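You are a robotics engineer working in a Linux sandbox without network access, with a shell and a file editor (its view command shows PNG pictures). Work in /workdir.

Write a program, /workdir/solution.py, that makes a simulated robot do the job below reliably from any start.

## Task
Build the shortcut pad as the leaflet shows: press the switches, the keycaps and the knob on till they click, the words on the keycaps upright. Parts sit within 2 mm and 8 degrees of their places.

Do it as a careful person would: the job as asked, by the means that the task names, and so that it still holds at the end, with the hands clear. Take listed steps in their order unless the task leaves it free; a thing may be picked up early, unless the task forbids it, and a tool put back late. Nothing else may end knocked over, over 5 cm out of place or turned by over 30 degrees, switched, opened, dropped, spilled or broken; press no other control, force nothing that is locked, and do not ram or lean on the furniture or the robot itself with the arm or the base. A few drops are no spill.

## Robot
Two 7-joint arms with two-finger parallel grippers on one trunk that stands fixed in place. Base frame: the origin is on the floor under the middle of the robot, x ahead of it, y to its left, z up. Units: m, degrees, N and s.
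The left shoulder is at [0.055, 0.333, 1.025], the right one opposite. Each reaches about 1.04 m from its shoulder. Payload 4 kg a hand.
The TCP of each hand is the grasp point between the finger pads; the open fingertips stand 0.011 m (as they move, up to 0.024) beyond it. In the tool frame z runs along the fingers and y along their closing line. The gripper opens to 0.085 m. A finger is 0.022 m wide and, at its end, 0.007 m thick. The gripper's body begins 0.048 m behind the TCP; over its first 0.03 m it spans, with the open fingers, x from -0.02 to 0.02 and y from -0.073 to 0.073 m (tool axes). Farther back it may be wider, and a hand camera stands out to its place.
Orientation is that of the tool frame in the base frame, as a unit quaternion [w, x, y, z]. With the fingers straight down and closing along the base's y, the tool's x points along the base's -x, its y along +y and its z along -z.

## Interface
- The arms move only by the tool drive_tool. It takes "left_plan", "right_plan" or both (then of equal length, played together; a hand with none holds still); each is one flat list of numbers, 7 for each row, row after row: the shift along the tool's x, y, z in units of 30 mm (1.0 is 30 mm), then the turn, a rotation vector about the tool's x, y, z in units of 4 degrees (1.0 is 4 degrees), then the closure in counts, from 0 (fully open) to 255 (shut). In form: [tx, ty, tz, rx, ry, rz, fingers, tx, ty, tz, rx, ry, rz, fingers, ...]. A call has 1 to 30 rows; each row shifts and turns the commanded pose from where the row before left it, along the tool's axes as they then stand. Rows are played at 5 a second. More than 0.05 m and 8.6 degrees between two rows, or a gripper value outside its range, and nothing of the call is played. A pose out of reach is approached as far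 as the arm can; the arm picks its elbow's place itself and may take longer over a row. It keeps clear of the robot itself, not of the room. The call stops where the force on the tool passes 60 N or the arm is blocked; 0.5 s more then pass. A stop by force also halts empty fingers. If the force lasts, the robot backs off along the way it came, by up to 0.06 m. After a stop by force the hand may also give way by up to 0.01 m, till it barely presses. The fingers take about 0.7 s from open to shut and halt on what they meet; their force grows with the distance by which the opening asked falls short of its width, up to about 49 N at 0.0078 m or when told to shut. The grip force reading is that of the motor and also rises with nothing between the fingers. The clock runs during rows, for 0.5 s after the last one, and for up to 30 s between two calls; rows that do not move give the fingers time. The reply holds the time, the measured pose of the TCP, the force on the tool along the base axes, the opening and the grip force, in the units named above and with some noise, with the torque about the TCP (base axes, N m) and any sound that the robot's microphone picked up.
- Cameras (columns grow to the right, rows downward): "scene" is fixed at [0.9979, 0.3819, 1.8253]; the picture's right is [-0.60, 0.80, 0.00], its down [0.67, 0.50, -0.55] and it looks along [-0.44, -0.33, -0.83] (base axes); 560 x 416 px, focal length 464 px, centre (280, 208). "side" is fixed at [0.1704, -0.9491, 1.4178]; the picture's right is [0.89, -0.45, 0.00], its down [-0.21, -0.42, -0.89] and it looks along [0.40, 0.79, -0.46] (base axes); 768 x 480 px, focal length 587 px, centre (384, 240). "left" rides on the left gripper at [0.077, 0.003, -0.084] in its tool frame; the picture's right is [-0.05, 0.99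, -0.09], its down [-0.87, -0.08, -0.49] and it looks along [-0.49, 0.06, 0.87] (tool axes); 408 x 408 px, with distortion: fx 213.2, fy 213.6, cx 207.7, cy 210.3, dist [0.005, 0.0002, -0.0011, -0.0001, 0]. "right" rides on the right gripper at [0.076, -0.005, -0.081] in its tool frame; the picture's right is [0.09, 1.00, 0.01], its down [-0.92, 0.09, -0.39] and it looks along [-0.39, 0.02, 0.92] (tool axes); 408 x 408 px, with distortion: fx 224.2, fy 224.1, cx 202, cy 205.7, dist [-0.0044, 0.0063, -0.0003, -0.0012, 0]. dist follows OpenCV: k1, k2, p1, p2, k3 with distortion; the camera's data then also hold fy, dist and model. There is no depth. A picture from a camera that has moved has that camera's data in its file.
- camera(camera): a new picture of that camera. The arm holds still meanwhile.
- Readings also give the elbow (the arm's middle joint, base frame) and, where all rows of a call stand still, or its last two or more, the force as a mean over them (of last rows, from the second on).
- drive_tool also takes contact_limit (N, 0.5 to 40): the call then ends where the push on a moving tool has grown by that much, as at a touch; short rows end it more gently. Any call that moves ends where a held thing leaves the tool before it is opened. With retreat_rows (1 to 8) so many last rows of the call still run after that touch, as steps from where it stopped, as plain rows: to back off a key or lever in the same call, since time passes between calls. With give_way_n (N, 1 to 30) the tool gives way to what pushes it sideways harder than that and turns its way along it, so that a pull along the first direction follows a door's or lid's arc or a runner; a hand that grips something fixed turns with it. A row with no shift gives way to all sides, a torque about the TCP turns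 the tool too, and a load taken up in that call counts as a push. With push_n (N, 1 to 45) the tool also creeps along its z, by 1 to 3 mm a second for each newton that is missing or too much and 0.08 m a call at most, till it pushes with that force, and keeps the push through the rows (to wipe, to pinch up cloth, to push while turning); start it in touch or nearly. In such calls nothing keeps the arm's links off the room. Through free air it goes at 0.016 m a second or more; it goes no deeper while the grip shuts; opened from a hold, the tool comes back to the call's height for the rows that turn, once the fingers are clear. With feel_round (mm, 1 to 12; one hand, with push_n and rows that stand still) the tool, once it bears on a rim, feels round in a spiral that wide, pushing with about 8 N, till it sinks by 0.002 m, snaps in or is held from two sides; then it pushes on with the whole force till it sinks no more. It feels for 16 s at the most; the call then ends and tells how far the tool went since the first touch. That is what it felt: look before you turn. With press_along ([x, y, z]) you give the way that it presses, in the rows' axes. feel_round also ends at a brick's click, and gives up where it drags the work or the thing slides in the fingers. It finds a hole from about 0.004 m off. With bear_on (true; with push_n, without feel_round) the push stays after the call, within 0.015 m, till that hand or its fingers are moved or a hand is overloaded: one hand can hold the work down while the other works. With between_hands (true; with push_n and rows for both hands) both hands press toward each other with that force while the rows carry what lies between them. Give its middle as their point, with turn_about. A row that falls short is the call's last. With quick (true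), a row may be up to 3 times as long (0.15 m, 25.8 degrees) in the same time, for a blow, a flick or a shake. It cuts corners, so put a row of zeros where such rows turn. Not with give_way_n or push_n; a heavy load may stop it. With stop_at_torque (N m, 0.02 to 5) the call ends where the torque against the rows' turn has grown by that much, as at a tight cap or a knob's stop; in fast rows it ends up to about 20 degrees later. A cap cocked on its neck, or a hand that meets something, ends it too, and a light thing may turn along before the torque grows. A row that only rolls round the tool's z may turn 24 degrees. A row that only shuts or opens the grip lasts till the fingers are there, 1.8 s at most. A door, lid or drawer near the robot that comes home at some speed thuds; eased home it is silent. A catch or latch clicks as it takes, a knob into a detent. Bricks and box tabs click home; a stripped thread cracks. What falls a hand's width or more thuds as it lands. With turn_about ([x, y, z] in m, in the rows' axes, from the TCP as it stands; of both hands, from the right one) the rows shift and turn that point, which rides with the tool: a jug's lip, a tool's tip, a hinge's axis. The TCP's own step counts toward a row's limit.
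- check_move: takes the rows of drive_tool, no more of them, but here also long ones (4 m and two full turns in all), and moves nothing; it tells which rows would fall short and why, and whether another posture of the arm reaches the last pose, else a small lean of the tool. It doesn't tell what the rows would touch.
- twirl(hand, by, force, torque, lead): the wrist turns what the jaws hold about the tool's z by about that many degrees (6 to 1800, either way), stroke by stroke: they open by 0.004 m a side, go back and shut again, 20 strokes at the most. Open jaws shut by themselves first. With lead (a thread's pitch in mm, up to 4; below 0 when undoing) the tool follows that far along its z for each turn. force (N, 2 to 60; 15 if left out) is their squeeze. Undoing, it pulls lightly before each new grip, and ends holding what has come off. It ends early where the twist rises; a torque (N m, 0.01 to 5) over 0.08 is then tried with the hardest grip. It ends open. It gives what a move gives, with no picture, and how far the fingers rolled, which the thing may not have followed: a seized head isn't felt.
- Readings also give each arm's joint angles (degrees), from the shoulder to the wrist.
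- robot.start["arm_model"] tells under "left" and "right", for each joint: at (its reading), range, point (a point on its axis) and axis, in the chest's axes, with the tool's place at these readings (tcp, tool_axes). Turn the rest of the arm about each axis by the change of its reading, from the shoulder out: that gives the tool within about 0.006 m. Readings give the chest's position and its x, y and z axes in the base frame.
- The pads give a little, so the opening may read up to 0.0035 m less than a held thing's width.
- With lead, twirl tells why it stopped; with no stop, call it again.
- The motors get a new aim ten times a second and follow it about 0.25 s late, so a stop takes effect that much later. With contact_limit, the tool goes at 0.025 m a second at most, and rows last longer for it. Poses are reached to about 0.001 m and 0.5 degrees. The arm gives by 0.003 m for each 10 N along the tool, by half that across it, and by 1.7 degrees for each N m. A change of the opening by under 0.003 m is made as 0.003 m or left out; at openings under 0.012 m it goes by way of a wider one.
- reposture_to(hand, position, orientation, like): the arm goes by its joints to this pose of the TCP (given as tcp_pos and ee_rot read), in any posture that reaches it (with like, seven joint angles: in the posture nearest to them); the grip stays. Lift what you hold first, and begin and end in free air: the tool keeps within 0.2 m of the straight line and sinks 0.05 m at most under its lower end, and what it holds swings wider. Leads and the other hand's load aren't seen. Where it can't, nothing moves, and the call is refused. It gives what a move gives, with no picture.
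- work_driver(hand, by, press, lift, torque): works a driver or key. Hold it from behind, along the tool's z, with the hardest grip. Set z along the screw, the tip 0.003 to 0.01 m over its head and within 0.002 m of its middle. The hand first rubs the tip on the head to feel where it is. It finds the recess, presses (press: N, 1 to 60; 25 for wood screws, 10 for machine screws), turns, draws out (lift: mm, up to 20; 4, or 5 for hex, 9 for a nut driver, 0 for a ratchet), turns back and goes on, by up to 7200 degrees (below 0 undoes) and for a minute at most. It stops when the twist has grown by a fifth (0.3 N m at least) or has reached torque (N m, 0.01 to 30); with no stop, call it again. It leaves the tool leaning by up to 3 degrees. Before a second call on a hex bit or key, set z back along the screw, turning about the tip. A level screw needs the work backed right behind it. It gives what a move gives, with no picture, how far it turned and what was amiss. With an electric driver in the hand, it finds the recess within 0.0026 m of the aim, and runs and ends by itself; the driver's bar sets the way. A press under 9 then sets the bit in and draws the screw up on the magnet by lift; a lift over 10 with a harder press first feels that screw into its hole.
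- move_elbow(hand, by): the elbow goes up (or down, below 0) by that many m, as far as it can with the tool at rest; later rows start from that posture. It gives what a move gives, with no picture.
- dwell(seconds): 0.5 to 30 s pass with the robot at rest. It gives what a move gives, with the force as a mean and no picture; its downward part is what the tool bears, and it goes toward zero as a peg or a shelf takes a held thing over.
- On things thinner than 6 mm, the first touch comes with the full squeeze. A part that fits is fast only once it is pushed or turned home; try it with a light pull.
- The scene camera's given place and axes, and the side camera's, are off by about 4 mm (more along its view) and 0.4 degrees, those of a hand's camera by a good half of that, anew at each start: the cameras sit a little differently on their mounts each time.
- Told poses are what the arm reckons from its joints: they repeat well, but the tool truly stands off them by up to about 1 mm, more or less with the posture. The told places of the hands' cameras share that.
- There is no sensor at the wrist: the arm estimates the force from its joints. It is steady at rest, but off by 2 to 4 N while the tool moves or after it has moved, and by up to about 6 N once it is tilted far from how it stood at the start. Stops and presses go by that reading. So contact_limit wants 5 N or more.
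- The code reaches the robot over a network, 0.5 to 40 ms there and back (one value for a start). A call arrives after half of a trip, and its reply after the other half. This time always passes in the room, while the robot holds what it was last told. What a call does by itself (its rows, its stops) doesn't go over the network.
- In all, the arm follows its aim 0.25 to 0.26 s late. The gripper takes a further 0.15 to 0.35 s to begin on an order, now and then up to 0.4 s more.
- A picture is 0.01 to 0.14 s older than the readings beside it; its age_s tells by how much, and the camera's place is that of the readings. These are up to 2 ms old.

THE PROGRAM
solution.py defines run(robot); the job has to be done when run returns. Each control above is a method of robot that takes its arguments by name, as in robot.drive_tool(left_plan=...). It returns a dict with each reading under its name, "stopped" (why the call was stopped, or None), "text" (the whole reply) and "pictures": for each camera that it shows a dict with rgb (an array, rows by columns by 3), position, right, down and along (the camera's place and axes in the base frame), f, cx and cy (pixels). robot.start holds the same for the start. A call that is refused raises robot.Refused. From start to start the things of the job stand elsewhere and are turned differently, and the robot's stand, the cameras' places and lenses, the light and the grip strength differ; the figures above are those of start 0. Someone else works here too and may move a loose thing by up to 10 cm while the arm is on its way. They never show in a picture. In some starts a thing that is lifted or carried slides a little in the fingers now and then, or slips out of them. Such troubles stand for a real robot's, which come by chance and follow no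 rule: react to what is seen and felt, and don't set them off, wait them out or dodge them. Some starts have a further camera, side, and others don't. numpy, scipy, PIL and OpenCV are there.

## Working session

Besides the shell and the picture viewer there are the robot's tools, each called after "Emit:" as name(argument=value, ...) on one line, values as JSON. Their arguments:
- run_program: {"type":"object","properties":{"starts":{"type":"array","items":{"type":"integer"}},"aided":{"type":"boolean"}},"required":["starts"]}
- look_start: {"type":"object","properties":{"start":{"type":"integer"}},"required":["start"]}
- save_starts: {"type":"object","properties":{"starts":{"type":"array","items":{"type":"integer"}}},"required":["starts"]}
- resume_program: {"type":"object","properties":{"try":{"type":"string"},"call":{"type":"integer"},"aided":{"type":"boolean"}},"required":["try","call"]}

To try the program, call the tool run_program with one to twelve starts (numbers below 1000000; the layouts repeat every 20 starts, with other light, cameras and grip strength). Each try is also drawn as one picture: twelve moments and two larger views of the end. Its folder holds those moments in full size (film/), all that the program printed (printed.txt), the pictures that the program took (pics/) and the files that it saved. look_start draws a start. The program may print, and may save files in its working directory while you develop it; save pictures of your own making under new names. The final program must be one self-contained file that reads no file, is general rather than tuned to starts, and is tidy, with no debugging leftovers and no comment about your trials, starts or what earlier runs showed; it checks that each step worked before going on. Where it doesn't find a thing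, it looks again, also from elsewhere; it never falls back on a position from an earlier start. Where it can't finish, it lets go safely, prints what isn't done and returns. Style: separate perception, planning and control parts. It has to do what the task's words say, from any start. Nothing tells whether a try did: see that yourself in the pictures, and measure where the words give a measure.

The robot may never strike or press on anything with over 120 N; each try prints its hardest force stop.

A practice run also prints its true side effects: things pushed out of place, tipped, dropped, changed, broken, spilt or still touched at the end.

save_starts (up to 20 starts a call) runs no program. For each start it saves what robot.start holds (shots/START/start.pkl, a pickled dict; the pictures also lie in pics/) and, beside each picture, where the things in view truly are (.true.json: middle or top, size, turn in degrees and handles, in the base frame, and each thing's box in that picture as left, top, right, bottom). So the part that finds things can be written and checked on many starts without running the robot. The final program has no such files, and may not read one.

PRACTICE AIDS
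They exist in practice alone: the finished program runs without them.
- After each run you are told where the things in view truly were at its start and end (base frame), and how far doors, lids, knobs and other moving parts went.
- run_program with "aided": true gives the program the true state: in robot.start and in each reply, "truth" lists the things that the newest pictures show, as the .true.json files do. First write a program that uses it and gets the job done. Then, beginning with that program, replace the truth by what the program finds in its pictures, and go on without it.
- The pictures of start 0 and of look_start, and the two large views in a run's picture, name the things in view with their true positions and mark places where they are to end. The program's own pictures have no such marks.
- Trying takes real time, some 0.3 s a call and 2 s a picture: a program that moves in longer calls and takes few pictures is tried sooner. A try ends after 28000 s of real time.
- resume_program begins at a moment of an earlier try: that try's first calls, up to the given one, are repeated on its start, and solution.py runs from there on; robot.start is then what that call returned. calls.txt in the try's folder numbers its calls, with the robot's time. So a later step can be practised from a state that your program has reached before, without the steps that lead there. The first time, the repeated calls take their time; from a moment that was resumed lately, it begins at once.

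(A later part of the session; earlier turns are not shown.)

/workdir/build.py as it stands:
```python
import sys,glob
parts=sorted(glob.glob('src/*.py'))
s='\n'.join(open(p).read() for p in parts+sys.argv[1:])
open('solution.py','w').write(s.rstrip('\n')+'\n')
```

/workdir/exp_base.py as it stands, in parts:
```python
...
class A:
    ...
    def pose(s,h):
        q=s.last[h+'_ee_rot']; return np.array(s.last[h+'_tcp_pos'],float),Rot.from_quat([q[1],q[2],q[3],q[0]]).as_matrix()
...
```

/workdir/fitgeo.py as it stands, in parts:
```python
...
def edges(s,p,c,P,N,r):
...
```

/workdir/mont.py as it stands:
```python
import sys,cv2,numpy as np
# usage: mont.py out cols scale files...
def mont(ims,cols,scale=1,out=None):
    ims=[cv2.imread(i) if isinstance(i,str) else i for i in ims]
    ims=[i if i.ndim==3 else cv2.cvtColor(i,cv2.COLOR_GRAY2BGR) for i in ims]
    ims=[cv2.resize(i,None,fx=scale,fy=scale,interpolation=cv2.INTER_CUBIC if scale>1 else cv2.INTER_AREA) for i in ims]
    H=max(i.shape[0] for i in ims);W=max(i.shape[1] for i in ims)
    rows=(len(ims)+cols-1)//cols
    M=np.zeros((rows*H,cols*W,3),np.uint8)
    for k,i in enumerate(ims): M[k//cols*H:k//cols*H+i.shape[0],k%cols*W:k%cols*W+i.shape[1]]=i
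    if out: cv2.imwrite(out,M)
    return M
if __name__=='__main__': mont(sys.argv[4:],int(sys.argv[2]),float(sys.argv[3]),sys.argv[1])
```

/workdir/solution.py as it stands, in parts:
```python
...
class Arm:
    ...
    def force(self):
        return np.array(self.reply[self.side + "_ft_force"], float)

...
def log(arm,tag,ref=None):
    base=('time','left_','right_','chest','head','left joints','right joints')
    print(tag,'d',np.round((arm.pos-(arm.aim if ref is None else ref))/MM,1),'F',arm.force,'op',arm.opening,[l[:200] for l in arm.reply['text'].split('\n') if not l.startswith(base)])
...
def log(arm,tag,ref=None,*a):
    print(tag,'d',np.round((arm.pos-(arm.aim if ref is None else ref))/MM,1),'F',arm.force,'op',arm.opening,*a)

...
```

```bash
cd /workdir && mkdir -p old && cp -r src old/src_v0 && cat > src/10_base.py <<'E'
"""Builds the shortcut pad: six switches, six keycaps and the knob, each pressed on till it clicks."""
import copy
import itertools
from dataclasses import dataclass

import cv2
import numpy as np
from scipy.ndimage import gaussian_filter1d, maximum_filter
from scipy.optimize import least_squares
from scipy.spatial.transform import Rotation

# ------------------------------------------------------------------------------------ geometry

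MM = 1e-3
UP = np.array([0.0, 0.0, 1.0])
DOWN = np.diag([-1.0, 1.0, -1.0])


class Trouble(Exception):
    """A step did not work."""


def spin(degrees):
    """Rotation about the vertical."""
    c, s = np.cos(np.radians(degrees)), np.sin(np.radians(degrees))
    return np.array([[c, -s, 0.0], [s, c, 0.0], [0.0, 0.0, 1.0]])


def tool_axes(yaw, pitch=0.0):
    """Fingers down, turned by yaw; pitch tips the hand so that its camera rises."""
    return spin(yaw) @ Rotation.from_euler("y", pitch, degrees=True).as_matrix() @ DOWN


def wrap(angle, period=360.0):
    return (angle + period / 2) % period - period / 2


def heading(vector):
    return float(np.degrees(np.arctan2(vector[1], vector[0])))


def flat(vector):
    """Length of vectors as seen from above."""
    vector = np.asarray(vector)
    return np.hypot(vector[..., 0], vector[..., 1])


def at_height(point, z):
    return np.array([point[0], point[1], z])


def ramp(value, zero, one):
    return np.clip((value - zero) / (one - zero), 0.0, 1.0)


@dataclass
class Pose:
    """An upright frame: its origin and its turn about the vertical, in degrees."""
    pos: np.ndarray
    yaw: float = 0.0

    def world(self, points):
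        return np.asarray(points, float) @ spin(self.yaw).T + self.pos

    def local(self, points):
        return (np.asarray(points, float) - self.pos) @ spin(self.yaw)

    def moved(self, x=0.0, y=0.0, z=0.0, yaw=0.0):
        return Pose(self.world([x, y, z]), self.yaw + yaw)

E
cat > src/30_view.py <<'E'
# ---------------------------------------------------------------------------------- perception

class View:
    """A picture with its camera. For a hand camera, hand is (TCP, tool axes, opening, holding)."""

    def __init__(self, picture, hand=None, mount=np.zeros(6)):
        self.rgb = picture["rgb"].astype(np.float32)
        self.told_axes = np.array([picture["right"], picture["down"], picture["along"]], float).T
        self.told_pos = np.array(picture["position"], float)
        self.hand_axes = hand[1] if hand else DOWN
        self.focal = np.array([picture["f"], picture.get("fy", picture["f"])], float)
        self.centre = np.array([picture["cx"], picture["cy"]], float) - 0.5
        self.dist = np.array(picture.get("dist", np.zeros(5)), float)
        self._mount(mount)
        free = np.zeros(self.rgb.shape[:2], np.uint8)
        free[1:-1, 1:-1] = 1
        if hand:
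            for solid in gripper_solids(*hand[2:]):
                corners = self.project(solid @ self.hand_axes.T + hand[0])
                cv2.fillConvexPoly(free, cv2.convexHull(corners.round().astype(np.int32)), 0)
        self.room = cv2.distanceTransform(free, cv2.DIST_L2, 3)

    def _mount(self, mount):
        self.pos = self.told_pos + self.hand_axes @ mount[:3] * MM
        self.axes = self.told_axes @ Rotation.from_rotvec(mount[3:], degrees=True).as_matrix()

    def remounted(self, mount):
        """The same picture, its camera off its told place by mount (mm, then degrees)."""
        view = copy.copy(self)
        view._mount(mount)
        return view

    def project(self, points):
        p = (np.asarray(points, float) - self.pos) @ self.axes
        depth = np.maximum(p[..., 2], 1e-3)
        x, y = np.clip(p[..., 0] / depth, -3, 3), np.clip(p[..., 1] / depth, -3, 3)
        k1, k2, p1, p2, k3 = self.dist
        r2 = np.minimum(x * x + y * y, 2.5)
        gain = 1 + r2 * (k1 + r2 * (k2 + r2 * k3))
        u = x * gain + 2 * p1 * x * y + p2 * (r2 + 2 * x * x)
        v = y * gain + p1 * (r2 + 2 * y * y) + 2 * p2 * x * y
        return np.stack([u, v], -1) * self.focal + self.centre

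    def shows(self, pixels, margin=1):
        """Whether pixels lie that far inside the picture and clear of the gripper."""
        return self.sample(pixels, self.room) > margin

    def sample(self, pixels, image=None):
        image = self.rgb if image is None else image
        grid = pixels.reshape(len(pixels), -1, 2).astype(np.float32)
        values = cv2.remap(image, grid[..., 0], grid[..., 1], cv2.INTER_CUBIC,
                           borderMode=cv2.BORDER_REPLICATE)
        return np.maximum(values, 0).reshape(pixels.shape[:-1] + image.shape[2:])


class Plan:
    """A level plane of a view as seen from above; columns run along the frame's x, rows along y."""

    def __init__(self, view, frame, size, step):
        self.step = step
        self.x, self.y = grid(size, step)
        self.points = frame.world(np.stack([self.x, self.y, np.zeros_like(self.x)], -1))
        pixels = view.project(self.points)
        self.rgb, self.seen = view.sample(pixels), view.shows(pixels)

    def mean(self, values, kernel, least=0.5):
        """Mean of the seen values under a kernel at every point; what is too little seen fades."""
        kernel = (kernel / kernel.sum()).astype(np.float32)
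        total, seen = (cv2.filter2D(v.astype(np.float32), -1, kernel, borderType=cv2.BORDER_CONSTANT)
                       for v in (values * self.seen, self.seen))
        return total / np.maximum(seen, least)

    def peaks(self, score, least, apart):
        """Indices of the highest places of a score, best first."""
        top = (score == maximum_filter(score, int(apart / self.step) | 1)) & (score > least)
        return sorted(zip(*np.nonzero(top)), key=lambda index: -score[index])


def grid(size, step):
    """Coordinates of an odd number of samples each way, centred on zero."""
    nx, ny = (int(side / step / 2) for side in size)
    return np.meshgrid(np.arange(-nx, nx + 1) * step, np.arange(-ny, ny + 1) * step)


def gripper_solids(opening, holding):
    """Corners of convex solids round the fingers, their links and the palm, in the tool frame."""
    def solid(*sections):
        return np.array([[sign * half, y, z] for half, ys, z in sections
                         for y in ys for sign in (1, -1)])

    pad = opening / 2
    solids = [solid((0.022, (-0.075, 0.075), -0.047), (0.035, (-0.075, 0.075), -0.07))]
    for side in ([1, 1, 1], [1, -1, 1]):
        solids.append(side * solid((0.011, (pad, pad + 0.008), 0.025),
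                                   (0.011, (pad, pad + 0.016), -0.014)))
        solids.append(side * solid((0.016, (pad, pad + 0.025), -0.012),
                                   (0.02, (0.0, pad + 0.06), -0.05)))
    if holding:
        solids.append(solid((pad, (-pad, pad), 0.032), (pad, (-pad, pad), 0.012)))
    return solids


def tints(rgb):
    """Warmth (red over blue) and greenness (green over the mean of the two), as logarithms."""
    red, green, blue = np.moveaxis(np.log(rgb + 10.0), -1, 0)
    return red - blue, green - (red + blue) / 2


def outline(length, width, spacing, inset):
    """Points round a rectangle and the outward normal at each."""
    points, normals = [], []
    for nx, ny in ((1, 0), (-1, 0), (0, 1), (0, -1)):
        half = (width if nx else length) / 2 - inset
        for t in np.linspace(-half, half, int(2 * half / spacing) + 1):
            points.append([nx * length / 2 + t * abs(ny), ny * width / 2 + t * abs(nx), 0.0])
            normals.append([nx, ny, 0.0])
    return np.array(points), np.array(normals)


def seek_edges(view, points, normals, reach, along=2):
    """The strongest edge within reach pixels across each of some level model edges.

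    Gives its pixel, the direction across it and its strength, which is 0 where there is none."""
    pixels = view.project(points)
    tangent = view.project(points + np.cross(normals, UP) * MM) - pixels
    tangent /= np.linalg.norm(tangent, axis=1, keepdims=True) + 1e-9
    across = tangent[:, ::-1] * [1, -1]
    steps = np.arange(-reach - 2, reach + 2.01, 0.25)
    probes = (pixels[:, None, None] + steps[None, :, None, None] * across[:, None, None]
              + np.arange(-along, along + 1)[None, None, :, None] * tangent[:, None, None])
    profile = view.sample(probes).mean(2)
    slope = 4 * np.linalg.norm(gaussian_filter1d(profile, 2.5, axis=1, order=1), axis=2)
    peak = slope[:, 8:-8].argmax(1) + 8
    before, best, after = (slope[np.arange(len(peak)), peak + k] for k in (-1, 0, 1))
    offset = steps[peak] + 0.125 * (before - after) / np.minimum(before - 2 * best + after, -1e-6)
    real = (best >= before) & (best >= after)
    return pixels + np.where(real, offset, 0)[:, None] * across, across, best * real

E
cat > dev.py <<'E'
import glob,pickle,sys,json,time
exec(compile('\n'.join(open(p).read() for p in sorted(glob.glob('/workdir/src/*.py'))),'/workdir/solution.py','exec'))
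from mont import mont
def V(s,mount=None): return View(s['pic'],(s['pos'],s['axes'],s['opening'],s.get('holding',False)),s['mount'] if mount is None else mount)
def bgr(im,g=0.8): return (255*(np.clip(im,0,255)/255)**g).astype(np.uint8)[...,::-1].copy()
def startviews(i):
    s=pickle.load(open(f'/workdir/shots/{i}/start.pkl','rb')); out={}; T={}
    for c,p in s['pictures'].items():
        hand=None
        if c in('left','right'):
            w,x,y,z=s[c+'_ee_rot']; hand=(np.array(s[c+'_tcp_pos']),Rotation.from_quat([x,y,z,w]).as_matrix(),s[c+'_opening'],False)
        out[c]=View(p,hand)
        for t in json.load(open(f'/workdir/shots/{i}/pics/000_{c}.true.json'))['things']:
            if 'centre' in t: T[(t['name'],tuple(t['centre']))]=t
    return out,list(T.values())
def masked(v):
    im=bgr(v.rgb,0.6); im[(v.room>0)&(v.room<1.2)]=(0,255,255); return im
E
python3 - <<'E'
from dev import *
S=pickle.load(open('runs/013_start10/shots.pkl','rb'))
print([s['tag'] for s in S])
ims=[masked(V(s)) for s in (S[0],S[7],S[8],S[11])]
S=pickle.load(open('runs/010_start18/shots.pkl','rb'))
ims+=[masked(V(s)) for s in (S[8],S[11])]
ims+=[masked(startviews(2)[0][c]) for c in('left','right')]
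mont(ims,4,1,'pics/m.png')
E
```

```text
['cal', 'cal', 'cal', 'cal', 'cal', 'cal', 'cal', 'nadir', 'over', 'down', 'held', 'hover', 'hover', 'placed', 'end']
```

View /workdir/pics/m.png

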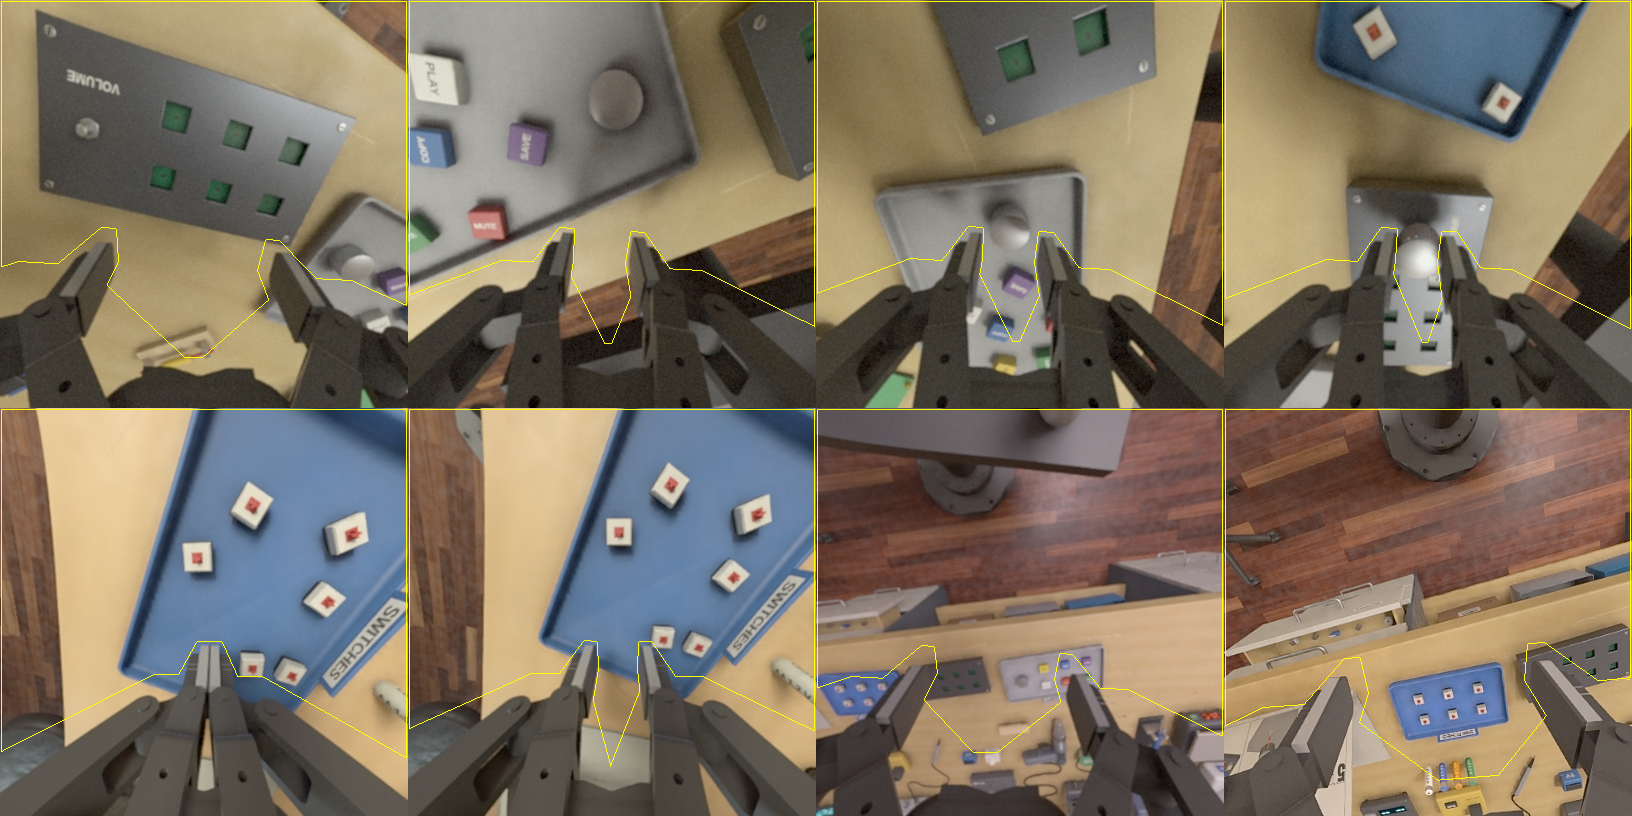

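```bash
cd /workdir && python3 - <<'E'
import re
s=open('src/30_view.py').read()
s=s.replace('''    pad = opening / 2
''','''    pad, tip = opening / 2, fingertip(opening)
''').replace('''        solids.append(side * solid((0.011, (pad, pad + 0.008), 0.025),
                                   (0.011, (pad, pad + 0.016), -0.014)))
        solids.append(side * solid((0.016, (pad, pad + 0.025), -0.012),
                                   (0.02, (0.0, pad + 0.06), -0.05)))''','''        solids.append(side * solid((0.011, (pad, pad + 0.008), tip),
                                   (0.011, (pad, pad + 0.016), tip - 0.039)))
        solids.append(side * solid((0.016, (pad, pad + 0.025), tip - 0.038),
                                   (0.02, (pad / 2, 0.075), -0.06)))''')
open('src/30_view.py','w').write(s)
s=open('src/10_base.py').read()
s=s.replace('''def wrap(''','''def fingertip(opening):
    """How far the fingertips stand beyond the TCP."""
    return 0.0246 - 0.0136 * (max(opening, 0.0) / 0.085) ** 2.7


def wrap(''')
open('src/10_base.py','w').write(s)
E
cat > src/20_kit.py <<'E'
# ------------------------------------------------------------------------ the kit and its leaflet

CASE_SIZE = np.array([175.2, 93.4]) * MM
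CASE_HEIGHT = 20 * MM
TRAY_FLOOR = 4.5 * MM
SOCKETS = [(x * MM, y * MM) for y in (18.5, -18.5) for x in (-59.6, -22.7, 14.2)]
SHAFT = (61 * MM, 0.0)
BARE_PLATE = (38 * MM, 0.0)

E
cat > src/35_case.py <<'E'
def case_guesses(view, centre, span):
    """Likely poses of the case's plate near centre: dark, untinted rectangles on the warm bench."""
    plan = Plan(view, Pose(centre), span, 2.5 * MM)
    warmth, _ = tints(plan.rgb)
    level = plan.rgb.mean(2)
    warm = plan.seen & (warmth > 0.4)
    if warm.sum() < 500:
        return []
    level = level / np.percentile(level[warm], 70)
    plate = ramp(abs(warmth), 0.55, 0.3) * (0.3 + 0.7 * ramp(level, 0.8, 0.5))
    x, y = grid((0.23, 0.23), plan.step)
    yaws, scores = np.arange(-180, 0, 4), []
    for yaw in yaws:
        local = np.stack([x, y], -1) @ spin(yaw)[:2, :2]
        beyond = (abs(local) - CASE_SIZE / 2).max(-1) / MM
        inside = plan.mean(plate, 0.3 * (beyond < -2) + ((beyond < -2) & (beyond > -12)), 0.7)
        scores.append(inside + plan.mean(1 - plate, (beyond > 2) & (beyond < 14), 0.7) - 1)
    scores = np.array(scores)
    return [Pose(plan.points[index], float(yaws[scores[(slice(None), *index)].argmax()]))
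            for index in plan.peaks(scores.max(0), 0.3, 0.08)[:3]], scores.max()

E
python3 - <<'E'
from dev import *
for i in range(20):
    vs,T=startviews(i); c=[t for t in T if t['name']=='shortcut pad case'][0]; o=[]
    for k,v in vs.items():
        t=time.time(); g=case_guesses(v,np.array([0.6,0,0.88]),(0.6,1.1))
        if g and g[0]: o.append(f"{k}: {g[1]:.2f} n{len(g[0])} e{flat(g[0][0].pos-c['centre'])/MM:.0f} a{wrap(g[0][0].yaw-c['yaw'],180):.0f}")
        else: o.append(k+' none')
    print(i,' | '.join(o),round(time.time()-t,2))
E
```

```text
0 scene: 0.91 n3 e12 a-1 | right: 0.88 n3 e11 a3 | left: 0.91 n2 e8 a-1 | side: 0.49 n3 e3 a-1 0.79
1 scene: 0.96 n3 e9 a-1 | right: 0.96 n3 e20 a-1 | left: 0.93 n3 e23 a-1 | side: 0.74 n3 e43 a-1 0.76
2 scene: 0.52 n3 e82 a-4 | right: 0.78 n1 e16 a0 | left: 0.97 n3 e10 a0 | side: 0.47 n3 e32 a0 0.77
3 scene: 0.70 n3 e16 a0 | right: 0.84 n1 e9 a0 | left: 0.96 n3 e7 a0 | side: 0.66 n2 e3 a0 0.76
4 scene: 0.81 n3 e7 a0 | right: 0.89 n3 e4 a0 | left: 0.95 n3 e3 a0 | side: 0.40 n3 e442 a8 0.79
5 scene: 0.54 n3 e497 a-47 | right none | left: 0.92 n3 e10 a1 | side: 0.53 n3 e51 a-3 0.77
6 scene: 0.63 n3 e4 a0 | right: 0.77 n3 e5 a0 | left: 0.95 n3 e10 a0 | side: 0.60 n3 e26 a0 0.76
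7 scene: 0.32 n3 e239 a0 | right: 0.70 n2 e8 a0 | left: 0.87 n2 e3 a0 | side: 0.43 n3 e530 a-32 0.77
8 scene: 0.91 n3 e8 a0 | right: 0.96 n3 e3 a0 | left: 0.84 n3 e3 a0 | side: 0.52 n3 e247 a76 0.77
9 scene: 0.68 n3 e20 a1 | right: 0.80 n2 e12 a1 | left: 0.84 n2 e11 a1 | side: 0.40 n3 e547 a-11 0.76
10 scene: 0.68 n3 e35 a-2 | right: 0.92 n2 e11 a2 | left: 0.91 n1 e11 a-2 | side: 0.50 n3 e254 a-14 0.75
11 scene: 0.81 n2 e4 a0 | right: 0.92 n1 e1 a0 | left: 0.72 n3 e5 a0 | side: 0.44 n2 e358 a64 0.73
12 scene: 0.38 n2 e226 a26 | right: 0.68 n1 e5 a2 | left: 0.56 n3 e2 a-2 | side: 0.50 n3 e18 a-2 0.79
13 scene: 0.93 n3 e6 a-2 | right: 0.84 n3 e8 a2 | left: 0.76 n3 e11 a2 | side: 0.53 n3 e558 a82 0.74
14 scene: 0.53 n3 e4 a1 | right: 0.58 n1 e1 a1 | left: 0.60 n2 e4 a1 | side: 0.66 n3 e522 a21 0.77
15 scene: 0.82 n3 e3 a-2 | right: 0.80 n2 e3 a-2 | left: 0.95 n3 e8 a2 | side: 0.74 n3 e25 a2 0.76
16 scene: 0.80 n3 e24 a1 | right: 0.41 n1 e361 a-3 | left: 0.89 n3 e5 a1 | side: 0.64 n3 e24 a1 0.75
17 scene: 0.87 n3 e13 a0 | right: 0.82 n1 e20 a0 | left: 0.82 n3 e15 a0 | side: 0.39 n3 e107 a-4 0.76
18 scene: 0.55 n3 e535 a0 | right: 0.92 n3 e7 a0 | left: 0.86 n3 e15 a0 | side: 0.75 n3 e52 a0 0.76
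19 scene: 0.58 n3 e512 a12 | right: 0.90 n2 e6 a0 | left: 0.93 n3 e14 a0 | side: 0.61 n3 e61 a0 0.75
```

```bash
cd /workdir && python3 - <<'E'
from dev import *
sh={'L':np.array([.06,.33,1.025]),'R':np.array([.06,-.33,1.025])}
st=lambda p,a:np.linalg.norm(np.array(p)+[0,0,.3095]-sh[a])
for i in range(20):
    vs,T=startviews(i); c=[t for t in T if t['name']=='shortcut pad case'][0]; z=c['foot_top_z'][0]
    C=Pose(np.r_[c['centre'][:2],z+.02],c['yaw'])
    parts=[t for t in T if t['name'].endswith(('keycap','switch','knob'))]
    o=[]
    for p in parts:
        q=np.r_[p['centre'][:2],z+.035]; b=min(st(q,'L'),st(q,'R'))
        if b>0.70: o.append(f"{p['name'][:6]} {st(q,'L'):.3f}/{st(q,'R'):.3f}")
    S=[C.world([*s,.04]) for s in SOCKETS+[SHAFT]]
    print(i,len(parts),'seat L %.3f R %.3f best %.3f'%(max(st(s,'L') for s in S),max(st(s,'R') for s in S),max(min(st(s,'L'),st(s,'R')) for s in S)),o)
E
```

```text
0 13 seat L 0.632 R 0.763 best 0.632 []
1 13 seat L 0.738 R 0.738 best 0.714 ['key sw 0.866/0.701']
2 13 seat L 0.664 R 0.802 best 0.664 ['key sw 0.753/0.737', 'key sw 0.784/0.723', 'key sw 0.818/0.713']
3 13 seat L 0.802 R 0.674 best 0.674 ['blue k 0.707/0.854', 'white  0.709/0.815', 'purple 0.729/0.805', 'volume 0.710/0.724']
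4 13 seat L 0.649 R 0.626 best 0.624 []
5 13 seat L 0.704 R 0.854 best 0.704 ['key sw 0.760/0.747', 'key sw 0.761/0.702']
6 13 seat L 0.766 R 0.656 best 0.656 []
7 13 seat L 0.646 R 0.720 best 0.646 []
8 13 seat L 0.710 R 0.660 best 0.651 []
9 13 seat L 0.700 R 0.567 best 0.567 []
10 13 seat L 0.707 R 0.618 best 0.618 []
11 13 seat L 0.809 R 0.725 best 0.725 []
12 13 seat L 0.816 R 0.613 best 0.613 []
13 13 seat L 0.746 R 0.705 best 0.696 []
14 13 seat L 0.689 R 0.598 best 0.598 []
15 13 seat L 0.816 R 0.656 best 0.656 ['yellow 0.700/0.740']
16 13 seat L 0.702 R 0.779 best 0.702 []
17 13 seat L 0.643 R 0.742 best 0.643 []
18 13 seat L 0.665 R 0.653 best 0.628 []
19 13 seat L 0.705 R 0.684 best 0.684 []
```

```bash
cd /workdir
cat > src/35_case.py <<'E'
def bench_tone(plan):
    """Warmth, greenness and brightness of the bench's wood in a plan; None if it shows too little."""
    warmth, greenness = tints(plan.rgb)
    level = plan.rgb.mean(2)
    wood = plan.seen & (warmth > 0.35) & (greenness > -0.05) & (greenness < 0.4)
    if wood.sum() < 300:
        return None
    wood &= level >= np.median(level[wood])
    return [float(np.median(values[wood])) for values in (warmth, greenness, level)]


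def guess_case(view, centre, span):
    """Scored guesses at the case's plate round centre: dark, untinted rectangles on the bench."""
    plan = Plan(view, Pose(centre), span, 2.5 * MM)
    tone = bench_tone(plan)
    if tone is None:
        return []
    cooler = tone[0] - tints(plan.rgb)[0]
    dark = ramp(plan.rgb.mean(2) / tone[2], 0.8, 0.5)
    plate = ramp(cooler, 0.2, 0.4) * ramp(cooler, 1.5, 1.2) * (0.3 + 0.7 * dark)
    offsets = np.stack(grid((0.23, 0.23), plan.step), -1)
    yaws, scores = np.arange(-180, 0, 4), []
    for yaw in yaws:
        beyond = (abs(offsets @ spin(yaw)[:2, :2]) - CASE_SIZE / 2).max(-1) / MM
        inside = plan.mean(plate, (beyond < -2) * (0.3 + (beyond > -12)), 0.7)
        scores.append(inside + plan.mean(1 - plate, (beyond > 2) & (beyond < 14), 0.7) - 1)
    score, yaw = np.max(scores, 0), yaws[np.argmax(scores, 0)]
    return [(score[i], Pose(plan.points[i], float(yaw[i]))) for i in plan.peaks(score, 0.4, 0.08)[:2]]


@dataclass
class CaseFit:
    """The plate's pose and scale, the camera's mount, and the share of outline met in each view."""
    pose: Pose
    scale: float
    mount: np.ndarray
    support: np.ndarray = None

    def vector(self):
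        return np.r_[self.pose.pos / MM, self.pose.yaw, 100 * self.scale, self.mount]

    @staticmethod
    def of(vector):
        return CaseFit(Pose(vector[:3] * MM, vector[3]), vector[4] / 100, vector[5:].copy())


def fit_case(views, start, shift=50.0, height=0.0, scale=0.0, mount=0.0, reaches=(12, 7, 4, 3)):
    """Fits the plate's outline to views; the arguments tell how freely each quantity may change."""
    doubt = np.r_[shift, shift, height, shift, scale, [mount] * 3, [mount / 8] * 3]
    free, prior = doubt > 0, start.vector()
    model, normals = outline(*CASE_SIZE, 4 * MM, 3 * MM)

    def unpack(change):
        vector = prior.copy()
        vector[free] += change
        return CaseFit.of(vector)

    def observe(fit, view, reach):
        view = view.remounted(fit.mount)
        points, outward = fit.pose.world(model * fit.scale), normals @ spin(fit.pose.yaw).T
        edges, across, strength = seek_edges(view, points, outward, reach)
        open_to_view = view.shows(view.project(points), reach + 3)
        open_to_view &= ((view.pos - points) * outward).sum(1) < 0
        return edges, across, open_to_view, open_to_view & (strength > 5)

    def misses(fit, view, edges, across):
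        pixels = view.remounted(fit.mount).project(fit.pose.world(model * fit.scale))
        return ((pixels - edges) * across).sum(1)

    def residuals(change):
        fit = unpack(change)
        return np.concatenate([misses(fit, view, edges, across)[found] for view, (edges, across, _, found)
                               in zip(views, seen)] + [0.2 * change / doubt[free]] * 25)

    change = np.zeros(free.sum())
    for reach in reaches:
        seen = [observe(unpack(change), view, reach) for view in views]
        change = least_squares(residuals, change, loss="cauchy", f_scale=reach / 8).x
    fit, support = unpack(change), []
    for view, (edges, across, open_to_view, found) in zip(views, seen):
        met = found & (abs(misses(fit, view, edges, across)) < 1.0)
        both_ways = (abs(normals[met, :2]).sum(0) >= 8).all()
        support.append(both_ways * met.sum() / max(open_to_view.sum(), 1))
    fit.support = np.array(support)
    return fit


def keys_to_the_left(view, case):
    """The case's pose, turned so that its sockets lie to the left and its shaft to the right."""
    def busyness(pose):
        def patch(place):
            plan = Plan(view, pose.moved(*place), (12 * MM, 12 * MM), MM)
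            return np.stack(tints(plan.rgb), -1).reshape(-1, 2)
        plain = np.median(patch((-41 * MM, 0.0)), 0)
        return sum(abs(np.median(patch(place), 0) - plain) @ [0.5, 1.0] for place in SOCKETS[::3])
    return max((case, Pose(case.pos, wrap(case.yaw + 180))), key=busyness)


def find_case(view, last, span=0.36, height=0.0):
    """The case in one view, sought round its last fit; None if it is not there."""
    for _, guess in guess_case(view, last.pose.pos, (span, span)):
        fit = fit_case([view], CaseFit(guess, last.scale, last.mount), height=height)
        if fit.support[0] > 0.6:
            fit.pose = keys_to_the_left(view, fit.pose)
            return fit
    return None

E
cat > src/50_plan.py <<'E'
# ------------------------------------------------------------------------------------ planning

WRIST_LENGTH = 0.3095
FULL_STRETCH = 0.729
CAMERA_OFFSET = 0.078
WRIST_TURNS = (15, 315)


class Reach:
    """Where one arm can take its hand, and how far its wrist turns."""

    def __init__(self, side):
        self.sense = 1 if side == "left" else -1
        self.shoulder = np.array([0.06, 0.33 * self.sense, 1.025])

    def spare(self, pos, yaw=0.0, pitch=0.0):
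        """How much farther the arm could stretch with its TCP at pos."""
        wrist = pos - WRIST_LENGTH * tool_axes(yaw, pitch)[:, 2]
        return FULL_STRETCH - np.linalg.norm(wrist - self.shoulder, axis=-1)

    def nearest(self, pos):
        """The place within reach that is nearest to pos at its height."""
        while self.spare(pos) < 0:
            pos = pos + 0.003 * (at_height(self.shoulder, pos[2]) - pos)
        return pos

    def turn(self, pos, yaw):
        """The wrist's turn: 0 with the camera toward the shoulder, growing away from its stop."""
        return self.sense * (yaw - heading(pos - self.shoulder)) % 360

    def yaw(self, pos, turn):
        return heading(pos - self.shoulder) + self.sense * turn

    def allows(self, pos, yaw):
        return WRIST_TURNS[0] <= self.turn(pos, yaw) <= WRIST_TURNS[1]

    def unwound(self, pos, yaw):
        """The yaw as the wrist has to take it, kept within the wrist's stops."""
        return self.yaw(pos, np.clip(self.turn(pos, yaw), WRIST_TURNS[0] - 8, WRIST_TURNS[1] + 8))

    def lookout(self, target, z, yaw):
        """TCP and yaw that put the camera over target, as nearly as the arm can."""
        pos = self.nearest(at_height(target, z) + spin(yaw) @ [CAMERA_OFFSET, 0, 0])
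        return pos, self.unwound(pos, yaw)

E
cat > src/60_arm.py <<'E'
# ------------------------------------------------------------------------------------- control

class Arm:
    """One arm: it moves, presses, grips and takes pictures, and checks what it did."""

    def __init__(self, robot, side):
        self.robot, self.side, self.reply = robot, side, robot.start
        self.reach = Reach(side)
        self.counts, self.held_width, self.snaps = 0, None, 0
        self.mount, self.level, self.calibrated = np.zeros(6), 0.0, False
        self.yaw = self.reach.yaw(self.pos, 180 - self.reply[side + "_joint angles"][6])
        self.resync()

    @property
    def pos(self):
        """The TCP, less the height by which this arm's readings differ from the other's."""
        return np.array(self.reply[self.side + "_tcp_pos"], float) - self.level * UP

    @property
    def axes(self):
        w, x, y, z = self.reply[self.side + "_ee_rot"]
        return Rotation.from_quat([x, y, z, w]).as_matrix()

    @property
    def opening(self):
        return self.reply[self.side + "_opening"]

    def resync(self):
        """Takes the measured pose as the commanded one, as the robot does after a stop."""
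        self.aim, self.aim_axes = self.pos, self.axes
        self.yaw += wrap(heading(self.axes[:, 1]) - 90 - self.yaw)
        self.pitch = float(np.degrees(np.arcsin(self.axes[2, 0])))

    def drive(self, rows, **options):
        """Plays rows; False if they were cut short."""
        for first in range(0, len(rows), 30):
            plan = [float(value) for row in rows[first:first + 30] for value in (*row, self.counts)]
            self.reply = self.robot.drive_tool(**{self.side + "_plan": plan}, **options)
            self.listen(self.reply)
            short = bool(self.reply["stopped"]) or "out of reach" in self.reply["text"]
            if short or "push_n" in options:
                self.resync()
            if self.held_width and ("left the tool" in str(self.reply["stopped"])
                                    or self.opening < self.held_width / 2):
                self.held_width = None
                raise Trouble("the part slipped out of the fingers")
            if short:
                return False
        return True

    def listen(self, reply):
        self.snaps += sum(line.startswith("heard") and ("snap" in line or "click" in line)
                          for line in reply["text"].splitlines())

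    def move(self, pos, yaw=None, pitch=0.0, step=0.025, rest=1, **options):
        yaw = self.yaw if yaw is None else yaw
        turn = np.hypot(yaw - self.yaw, pitch - self.pitch)
        count = int(np.ceil(max(1, np.linalg.norm(pos - self.aim) / step, turn / 7)))
        rows = []
        for angles in np.linspace((self.yaw, self.pitch), (yaw, pitch), count + 1)[1:]:
            twist = Rotation.from_matrix(self.aim_axes.T @ tool_axes(*angles)).as_rotvec(degrees=True)
            twist *= min(1.0, 8.5 / (np.linalg.norm(twist) + 1e-9))
            rows.append([*(self.aim_axes.T @ (pos - self.aim) / count / 0.03), *(twist / 4)])
            self.aim_axes = self.aim_axes @ Rotation.from_rotvec(twist, degrees=True).as_matrix()
        self.aim, self.yaw, self.pitch = np.array(pos, float), yaw, pitch
        return self.drive(rows + [[0] * 6] * rest, **options)

    def go(self, pos, yaw=None, pitch=0.0, **options):
        """A move through free air, with its arrival checked."""
        yaw = self.yaw if yaw is None else yaw
        for _ in range(3):
            if not self.move(pos, yaw, pitch, **options) and self.reply["stopped"]:
                break
            twist = Rotation.from_matrix(self.axes.T @ tool_axes(yaw, pitch)).magnitude()
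            if np.linalg.norm(self.pos - pos) < 2.5 * MM and np.degrees(twist) < 1.2:
                return
            self.drive([[0] * 6] * 2)
            self.resync()
        raise Trouble(f"the {self.side} hand did not get to {np.round(pos, 3)}")

    def settle(self, pos, within):
        """Takes out what the last move left of its sideways error."""
        for _ in range(8):
            error = (pos - self.pos) * [1, 1, 0]
            if flat(error) < within:
                return
            self.move(self.aim + 0.7 * error, pitch=self.pitch)

    def press(self, force, rows=5, **options):
        """Pushes along the fingers with a force."""
        self.drive([[0] * 6] * rows, push_n=force, **options)

    def open_to(self, opening):
        self.held_width = None
        counts = int(np.clip(round(255 * (1 - opening / 0.085)), 0, 255))
        if counts != self.counts:
            self.counts = counts
            self.drive([[0] * 6])

    def view(self, picture):
        picture = dict(picture, position=np.array(picture["position"]) - self.level * UP)
        return View(picture, (self.pos, self.axes, self.opening, bool(self.held_width)), self.mount)

    def look(self):
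        reply = self.robot.camera(camera=self.side)
        self.listen(reply)
        return self.view(reply["pictures"][self.side])

E
cat > src/70_job.py <<'E'
BENCH_BELOW_CHEST = 0.16
TOUCH = 7


class Builder:
    """Does the leaflet's steps with one arm at a time, while the other waits aside."""

    def __init__(self, robot):
        self.robot = robot
        self.arms = [Arm(robot, "left"), Arm(robot, "right")]
        self.arm = None
        self.case, self.scale, self.middle = None, 1.0, None

    # Getting about

    @property
    def bench(self):
        return self.case.pos[2] - CASE_HEIGHT

    @property
    def cruise(self):
        """The TCP's height at which a held part clears the case, the parts and the trays."""
        return self.case.pos[2] + 0.06

    def rise(self, z):
        arm = self.arm
        if arm.pos[2] < z - 3 * MM:
            arm.go(arm.reach.nearest(at_height(arm.pos, z)))

    def travel(self, pos, yaw, pitch=0.0):
        """Goes up, across and down to pos."""
        arm = self.arm
        self.rise(self.cruise)
        if pos[2] < self.cruise - MM:
            arm.go(at_height(pos, self.cruise), yaw, pitch)
        arm.go(pos, yaw, pitch, rest=2)

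    def porch(self, arm):
        """A high place between the robot and the bench, by which an arm comes and goes."""
        own_side = arm.reach.shoulder[1]
        return np.array([0.36, np.clip(self.middle[1], own_side - 0.4, own_side + 0.4), 1.16])

    def park(self, arm):
        rest = np.array([0.33, 0.42 * arm.reach.sense, 1.22])
        if arm is self.arm:
            self.rise(self.cruise)
            self.rise(self.cruise + 0.04)
            arm.go(self.porch(arm), arm.reach.yaw(self.porch(arm), 180), step=0.045, rest=0)
            self.arm = None
        else:
            arm.go(arm.reach.nearest(at_height(arm.pos, rest[2])))
        arm.go(rest, arm.reach.yaw(rest, 180), step=0.045)

    def use(self, arm):
        if arm is not self.arm:
            if self.arm:
                self.park(self.arm)
            self.arm = arm
            arm.go(self.porch(arm), arm.reach.yaw(self.porch(arm), 180), step=0.045)

    def look_at(self, target, above, yaw):
        """A picture from over target, with the TCP that far above the case's plate."""
        self.travel(*self.arm.reach.lookout(target, self.case.pos[2] + above, yaw))
        return self.arm.look()

    # The case

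    def last_fit(self):
        return CaseFit(self.case, self.scale, self.arm.mount)

    def discover_case(self):
        """Finds the case from the hands' first pictures, or else from new ones along the bench."""
        ahead = np.array([0.6, 0.0, self.robot.start["chest position"][2] - BENCH_BELOW_CHEST + CASE_HEIGHT])
        views = [arm.view(self.robot.start["pictures"][arm.side]) for arm in self.arms]
        for arm in self.arms:
            self.park(arm)
            arm.open_to(0.0)
        for y in (None, 0.0, 0.2, -0.2):
            if y is not None:
                self.case = Pose(ahead + [0, y, 0])
                self.middle = self.case.pos
                self.use(self.arms[y < 0])
                self.arm.go(self.porch(self.arm), self.arm.reach.unwound(self.porch(self.arm), 0.0))
                views = [self.arm.look()]
            guesses = [guess for view in views for guess in guess_case(view, ahead, (0.6, 1.0))]
            for _, guess in sorted(guesses, key=lambda guess: -guess[0])[:2]:
                self.case, self.middle = guess, guess.pos
                self.use(max(self.arms, key=lambda arm: arm.reach.spare(guess.pos)))
                view = self.look_at(guess.pos + [0.05, 0, 0], 0.17, 180)
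                fit = find_case(view, self.last_fit(), span=0.45, height=30.0)
                if fit:
                    self.case = fit.pose
                    return
        raise Trouble("the case is not to be seen")

    def measure_case(self, height=0.0):
        """Measures the case from close above it, and looks about from higher up if it has moved."""
        for dx, dy in ((0.05, 0), (0.15, 0), (-0.03, 0), (0.08, 0.08), (0.08, -0.08)):
            view = self.look_at(self.case.world([0, 0.028, 0]), 0.065, self.case.yaw - 90)
            fit = fit_case([view], self.last_fit(), height=height)
            if fit.support[0] > 0.7:
                self.case = fit.pose
                return view
            view = self.look_at(self.case.pos + [dx, dy, 0], 0.17, 180)
            fit = find_case(view, self.last_fit(), span=0.5, height=height)
            if fit:
                self.case = fit.pose
        raise Trouble("the case is not to be seen")

    def touch_plate(self):
        """The plate's height as the shut fingers feel it; None if they cannot reach it."""
        arm, spot = self.arm, self.case.world([*BARE_PLATE, fingertip(0)])
        if arm.reach.spare(at_height(spot, self.cruise)) < 0:
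            return None
        self.travel(at_height(spot, self.cruise), arm.reach.unwound(spot, self.case.yaw - 90))
        arm.move(spot + 6 * MM * UP, contact_limit=TOUCH)
        arm.press(TOUCH)
        if abs(arm.pos[2] - spot[2]) > 9 * MM:
            raise Trouble("the case's plate was not felt where it was seen")
        return arm.pos[2] - fingertip(0)

    def calibrate(self):
        """Finds how the hand's camera sits, from views all round the case and a touch on it."""
        arm = self.arm
        first = not any(other.calibrated for other in self.arms)
        arm.open_to(0.0)
        views = [self.measure_case(height=10.0 * first)]
        for x, y, above, turn in ((0.03, 0.01, 0.06, 0), (0.0, -0.028, 0.06, 90), (-0.03, 0.01, 0.06, 180),
                                  (-0.04, 0.03, 0.11, -90), (0.04, 0.02, 0.06, -90)):
            views.append(self.look_at(self.case.world([x, y, 0]), above, self.case.yaw + turn))
        felt = self.touch_plate()
        if felt is not None and first:
            self.case = Pose(at_height(self.case.pos, felt), self.case.yaw)
        level = 0.0 if felt is None else felt - self.case.pos[2]
        start = CaseFit(self.case.moved(z=level), self.scale, arm.mount)
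        fit = fit_case(views, start, shift=20.0 if first else 1.0, scale=0.3 * first, mount=3.0)
        if (fit.support > 0.6).sum() < len(views) - 1:
            raise Trouble("the views of the case do not agree")
        arm.mount, arm.level, arm.calibrated = fit.mount, level, True
        self.case, self.scale = fit.pose.moved(z=-level), fit.scale

E
cat > dbg.py <<'E'

import pickle,os,traceback,time
_N=[0]
def save(arm,reply,tag,**k):
    pic=dict(reply['pictures'][arm.side]); pic['position']=np.array(pic['position'])-arm.level*UP
    pic['rgb']=cv2.imencode('.png',pic['rgb'])[1]
    pickle.dump(dict(tag=tag,pic=pic,axes=arm.axes,mount=arm.mount.copy(),pos=arm.pos,side=arm.side,opening=arm.opening,holding=bool(arm.held_width),truth=reply.get('truth'),case=None if B[0].case is None else (B[0].case.pos,B[0].case.yaw),**k),open('shot%03d.pkl'%_N[0],'wb')); _N[0]+=1
B=[None]; TAG={}
def _look(self):
    import sys
    reply=self.robot.camera(camera=self.side); self.listen(reply)
    f=sys._getframe(1); f=f.f_back if f.f_code.co_name=='look_at' else f
    save(self,reply,f.f_code.co_name,**TAG)
    return self.view(reply['pictures'][self.side])
Arm.look=_look
_d=Arm.drive
def _drive(self,rows,**o):
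    try: return _d(self,rows,**o)
    finally:
        base=('time','left_','right_','chest','head pan','left joints','right joints','stops so')
        l=[l[:200] for l in self.reply['text'].split('\n') if not l.startswith(base)]
        if l: print('     >> t%.0f'%self.reply['time'],l)
        j=self.reply[self.side+'_joint angles']
        if abs(j[6])>172 or self.reply[self.side+'_elbow'][2]<1.12: print('     !! joints',j,self.reply[self.side+'_elbow'])
Arm.drive=_drive
_i=Builder.__init__
def _init(self,robot): B[0]=self; _i(self,robot)
Builder.__init__=_init
_f=fit_case
def fit_case(views,start,**k):
    f=_f(views,start,**k)
    if len(views)>1 or f.support[0]<0.9: print('  fit_case #%d'%(_N[0]-1),np.round(f.vector(),2).tolist(),f.support.round(2))
    return f
_t=Trouble.__init__
def _ti(self,*a): print('  TROUBLE #%d'%(_N[0]-1),*a); _t(self,*a)
Trouble.__init__=_ti
E
cat > e5.py <<'E'
def run(robot):
    try: main(robot)
    except Exception: print(traceback.format_exc())
    print('\n'*3000)
def main(robot):
    b=Builder(robot); b.discover_case(); print(b.case,b.arm.side)
    order=sorted(b.arms,key=lambda a:a is not b.arm)
    T=[t for t in robot.start['truth'] if t['name'].endswith(('keycap','switch','knob'))]
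    for arm in order:
        b.use(arm)
        for _ in range(2):
            try: b.calibrate(); break
            except Trouble: pass
        print(arm.side,'level',arm.level)
        s=arm.reach.sense
        for dx,dy in ((0.05,0.07),(0.10,0.15),(0.01,0.15)):
            TAG.update(what='survey',name=None); b.look_at(b.middle+[dx,s*dy,0],0.17,180)
        P=[t for t in T if (t['name']=='key switch')==(s<0)]
        if s<0: P=sorted(P,key=lambda t:t['centre'][1])[:2]
        for t in P:
            p=np.array(t['centre']); arm.open_to(t['size'][0]+0.006)
            TAG.update(what='nadir',name=t['name'],part=t); b.look_at(p,0.05,heading(b.middle-[0.2,0,0]-p))
            y=heading(p-b.middle); y+=wrap(t['yaw']-y,90); q=at_height(p,t['foot_top_z'][1]+0.032)
            if arm.reach.spare(at_height(p,b.cruise))>0:
                b.travel(q,arm.reach.unwound(p,y)); TAG.update(what='over'); arm.look()
        TAG.clear()
    b.park(b.arm)
E
python3 build.py dbg.py e5.py && python3 -c "import solution"
```

```text
(no output)
```

Emit:
run_program(starts=[5,12], aided=true)

```text
start 5: the program ran to its end; ended at 246 s after 144 calls; force stops 0; side effects: kp leaflet is still touched; picture: runs/014_start5/film.png
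truly, at the start (base frame, m): shortcut pad case middle [0.68, 0.149, 0.873], turned -81.0 degrees; key switch middle [0.714, -0.014, 0.87], turned -130.0 degrees; key switch middle [0.686, -0.065, 0.87], turned 179.0 degrees; key switch middle [0.693, -0.115, 0.87], turned 57.0 degrees; key switch middle [0.658, -0.041, 0.87], turned 84.0 degrees; key switch middle [0.656, -0.098, 0.87], turned 109.0 degrees; key switch middle [0.657, -0.146, 0.87], turned -75.0 degrees; blue keycap middle [0.576, 0.461, 0.866], turned 131.0 degrees; green keycap middle [0.598, 0.428, 0.866], turned -100.0 degrees; yellow keycap middle [0.656, 0.382, 0.866], turned -31.0 degrees; white keycap middle [0.679, 0.416, 0.866], turned 94.0 degrees; red keycap middle [0.608, 0.333, 0.866], turned -17.0 degrees; purple keycap middle [0.665, 0.467, 0.866], turned -60.0 degrees; volume knob middle [0.631, 0.294, 0.869], turned -102.0 degrees; shortcut pad leaflet middle [0.719, -0.407, 0.996], turned -86.0 degrees; keycap tray middle [0.641, 0.386, 0.871], turned -80.0 degrees
truly, at the end (base frame, m): shortcut pad case middle [0.68, 0.149, 0.873], turned -81.0 degrees; key switch middle [0.714, -0.014, 0.87], turned -130.0 degrees; key switch middle [0.686, -0.065, 0.87], turned 179.0 degrees; key switch middle [0.693, -0.115, 0.87], turned 57.0 degrees; key switch middle [0.658, -0.041, 0.87], turned 84.0 degrees; key switch middle [0.656, -0.098, 0.87], turned 109.0 degrees; key switch middle [0.657, -0.146, 0.87], turned -75.0 degrees; blue keycap middle [0.576, 0.461, 0.866], turned 131.0 degrees; green keycap middle [0.598, 0.428, 0.866], turned -100.0 degrees; yellow keycap middle [0.656, 0.382, 0.866], turned -31.0 degrees; white keycap middle [0.679, 0.416, 0.866], turned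 94.0 degrees; red keycap middle [0.608, 0.333, 0.866], turned -17.0 degrees; purple keycap middle [0.665, 0.467, 0.866], turned -60.0 degrees; volume knob middle [0.631, 0.294, 0.869], turned -102.0 degrees; switch tray middle [0.679, -0.073, 0.873], turned -86.0 degrees; rechargeable battery middle [0.783, -0.042, 0.882], turned -89.0 degrees
truly, parts that move: hot air gun trigger slides from 0 (shut) to 9 (open) mm: -0 at the start, -0 to -0 on the way, -0 at the end

start 12: the program ran to its end; ended at 267 s after 154 calls; force stops 0; side effects: none; picture: runs/014_start12/film.png
truly, at the start (base frame, m): shortcut pad case middle [0.57, -0.243, 0.884], turned -130.0 degrees; key switch middle [0.556, -0.41, 0.881], turned 57.0 degrees; key switch middle [0.526, -0.433, 0.881], turned 7.0 degrees; key switch middle [0.499, -0.495, 0.881], turned 11.0 degrees; key switch middle [0.526, -0.378, 0.881], turned 152.0 degrees; key switch middle [0.485, -0.396, 0.881], turned -122.0 degrees; key switch middle [0.442, -0.483, 0.881], turned 1.0 degrees; blue keycap middle [0.597, -0.005, 0.877], turned 134.0 degrees; green keycap middle [0.659, 0.037, 0.877], turned -32.0 degrees; yellow keycap middle [0.65, 0.076, 0.877], turned 127.0 degrees; white keycap middle [0.612, 0.038, 0.877], turned -35.0 degrees; red keycap middle [0.603, 0.115, 0.877], turned -56.0 degrees; purple keycap middle [0.636, -0.014, 0.877], turned -67.0 degrees; volume knob middle [0.608, -0.063, 0.88], turned 102.0 degrees; keycap tray middle [0.625, 0.021, 0.882], turned -96.0 degrees; switch tray middle [0.505, -0.436, 0.884], turned -117.0 degrees
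truly, at the end (base frame, m): shortcut pad case middle [0.57, -0.243, 0.884], turned -130.0 degrees; key switch middle [0.556, -0.41, 0.881], turned 57.0 degrees; key switch middle [0.526, -0.433, 0.881], turned 7.0 degrees; key switch middle [0.499, -0.495, 0.881], turned 11.0 degrees; key switch middle [0.526, -0.378, 0.881], turned 152.0 degrees; key switch middle [0.485, -0.396, 0.881], turned -122.0 degrees; key switch middle [0.462, -0.425, 0.881], turned 0.0 degrees; blue keycap middle [0.597, -0.005, 0.877], turned 134.0 degrees; green keycap middle [0.659, 0.037, 0.877], turned -32.0 degrees; yellow keycap middle [0.65, 0.076, 0.877], turned 127.0 degrees; white keycap middle [0.612, 0.038, 0.877], turned -35.0 degrees; red keycap middle [0.604, 0.115, 0.877], turned -56.0 degrees; purple keycap middle [0.636, -0.014, 0.877], turned -67.0 degrees; volume knob middle [0.608, -0.063, 0.88], turned 102.0 degrees; switch tray middle [0.505, -0.436, 0.884], turned -117.0 degrees; rechargeable battery middle [0.617, -0.491, 0.893], turned -72.0 degrees
```

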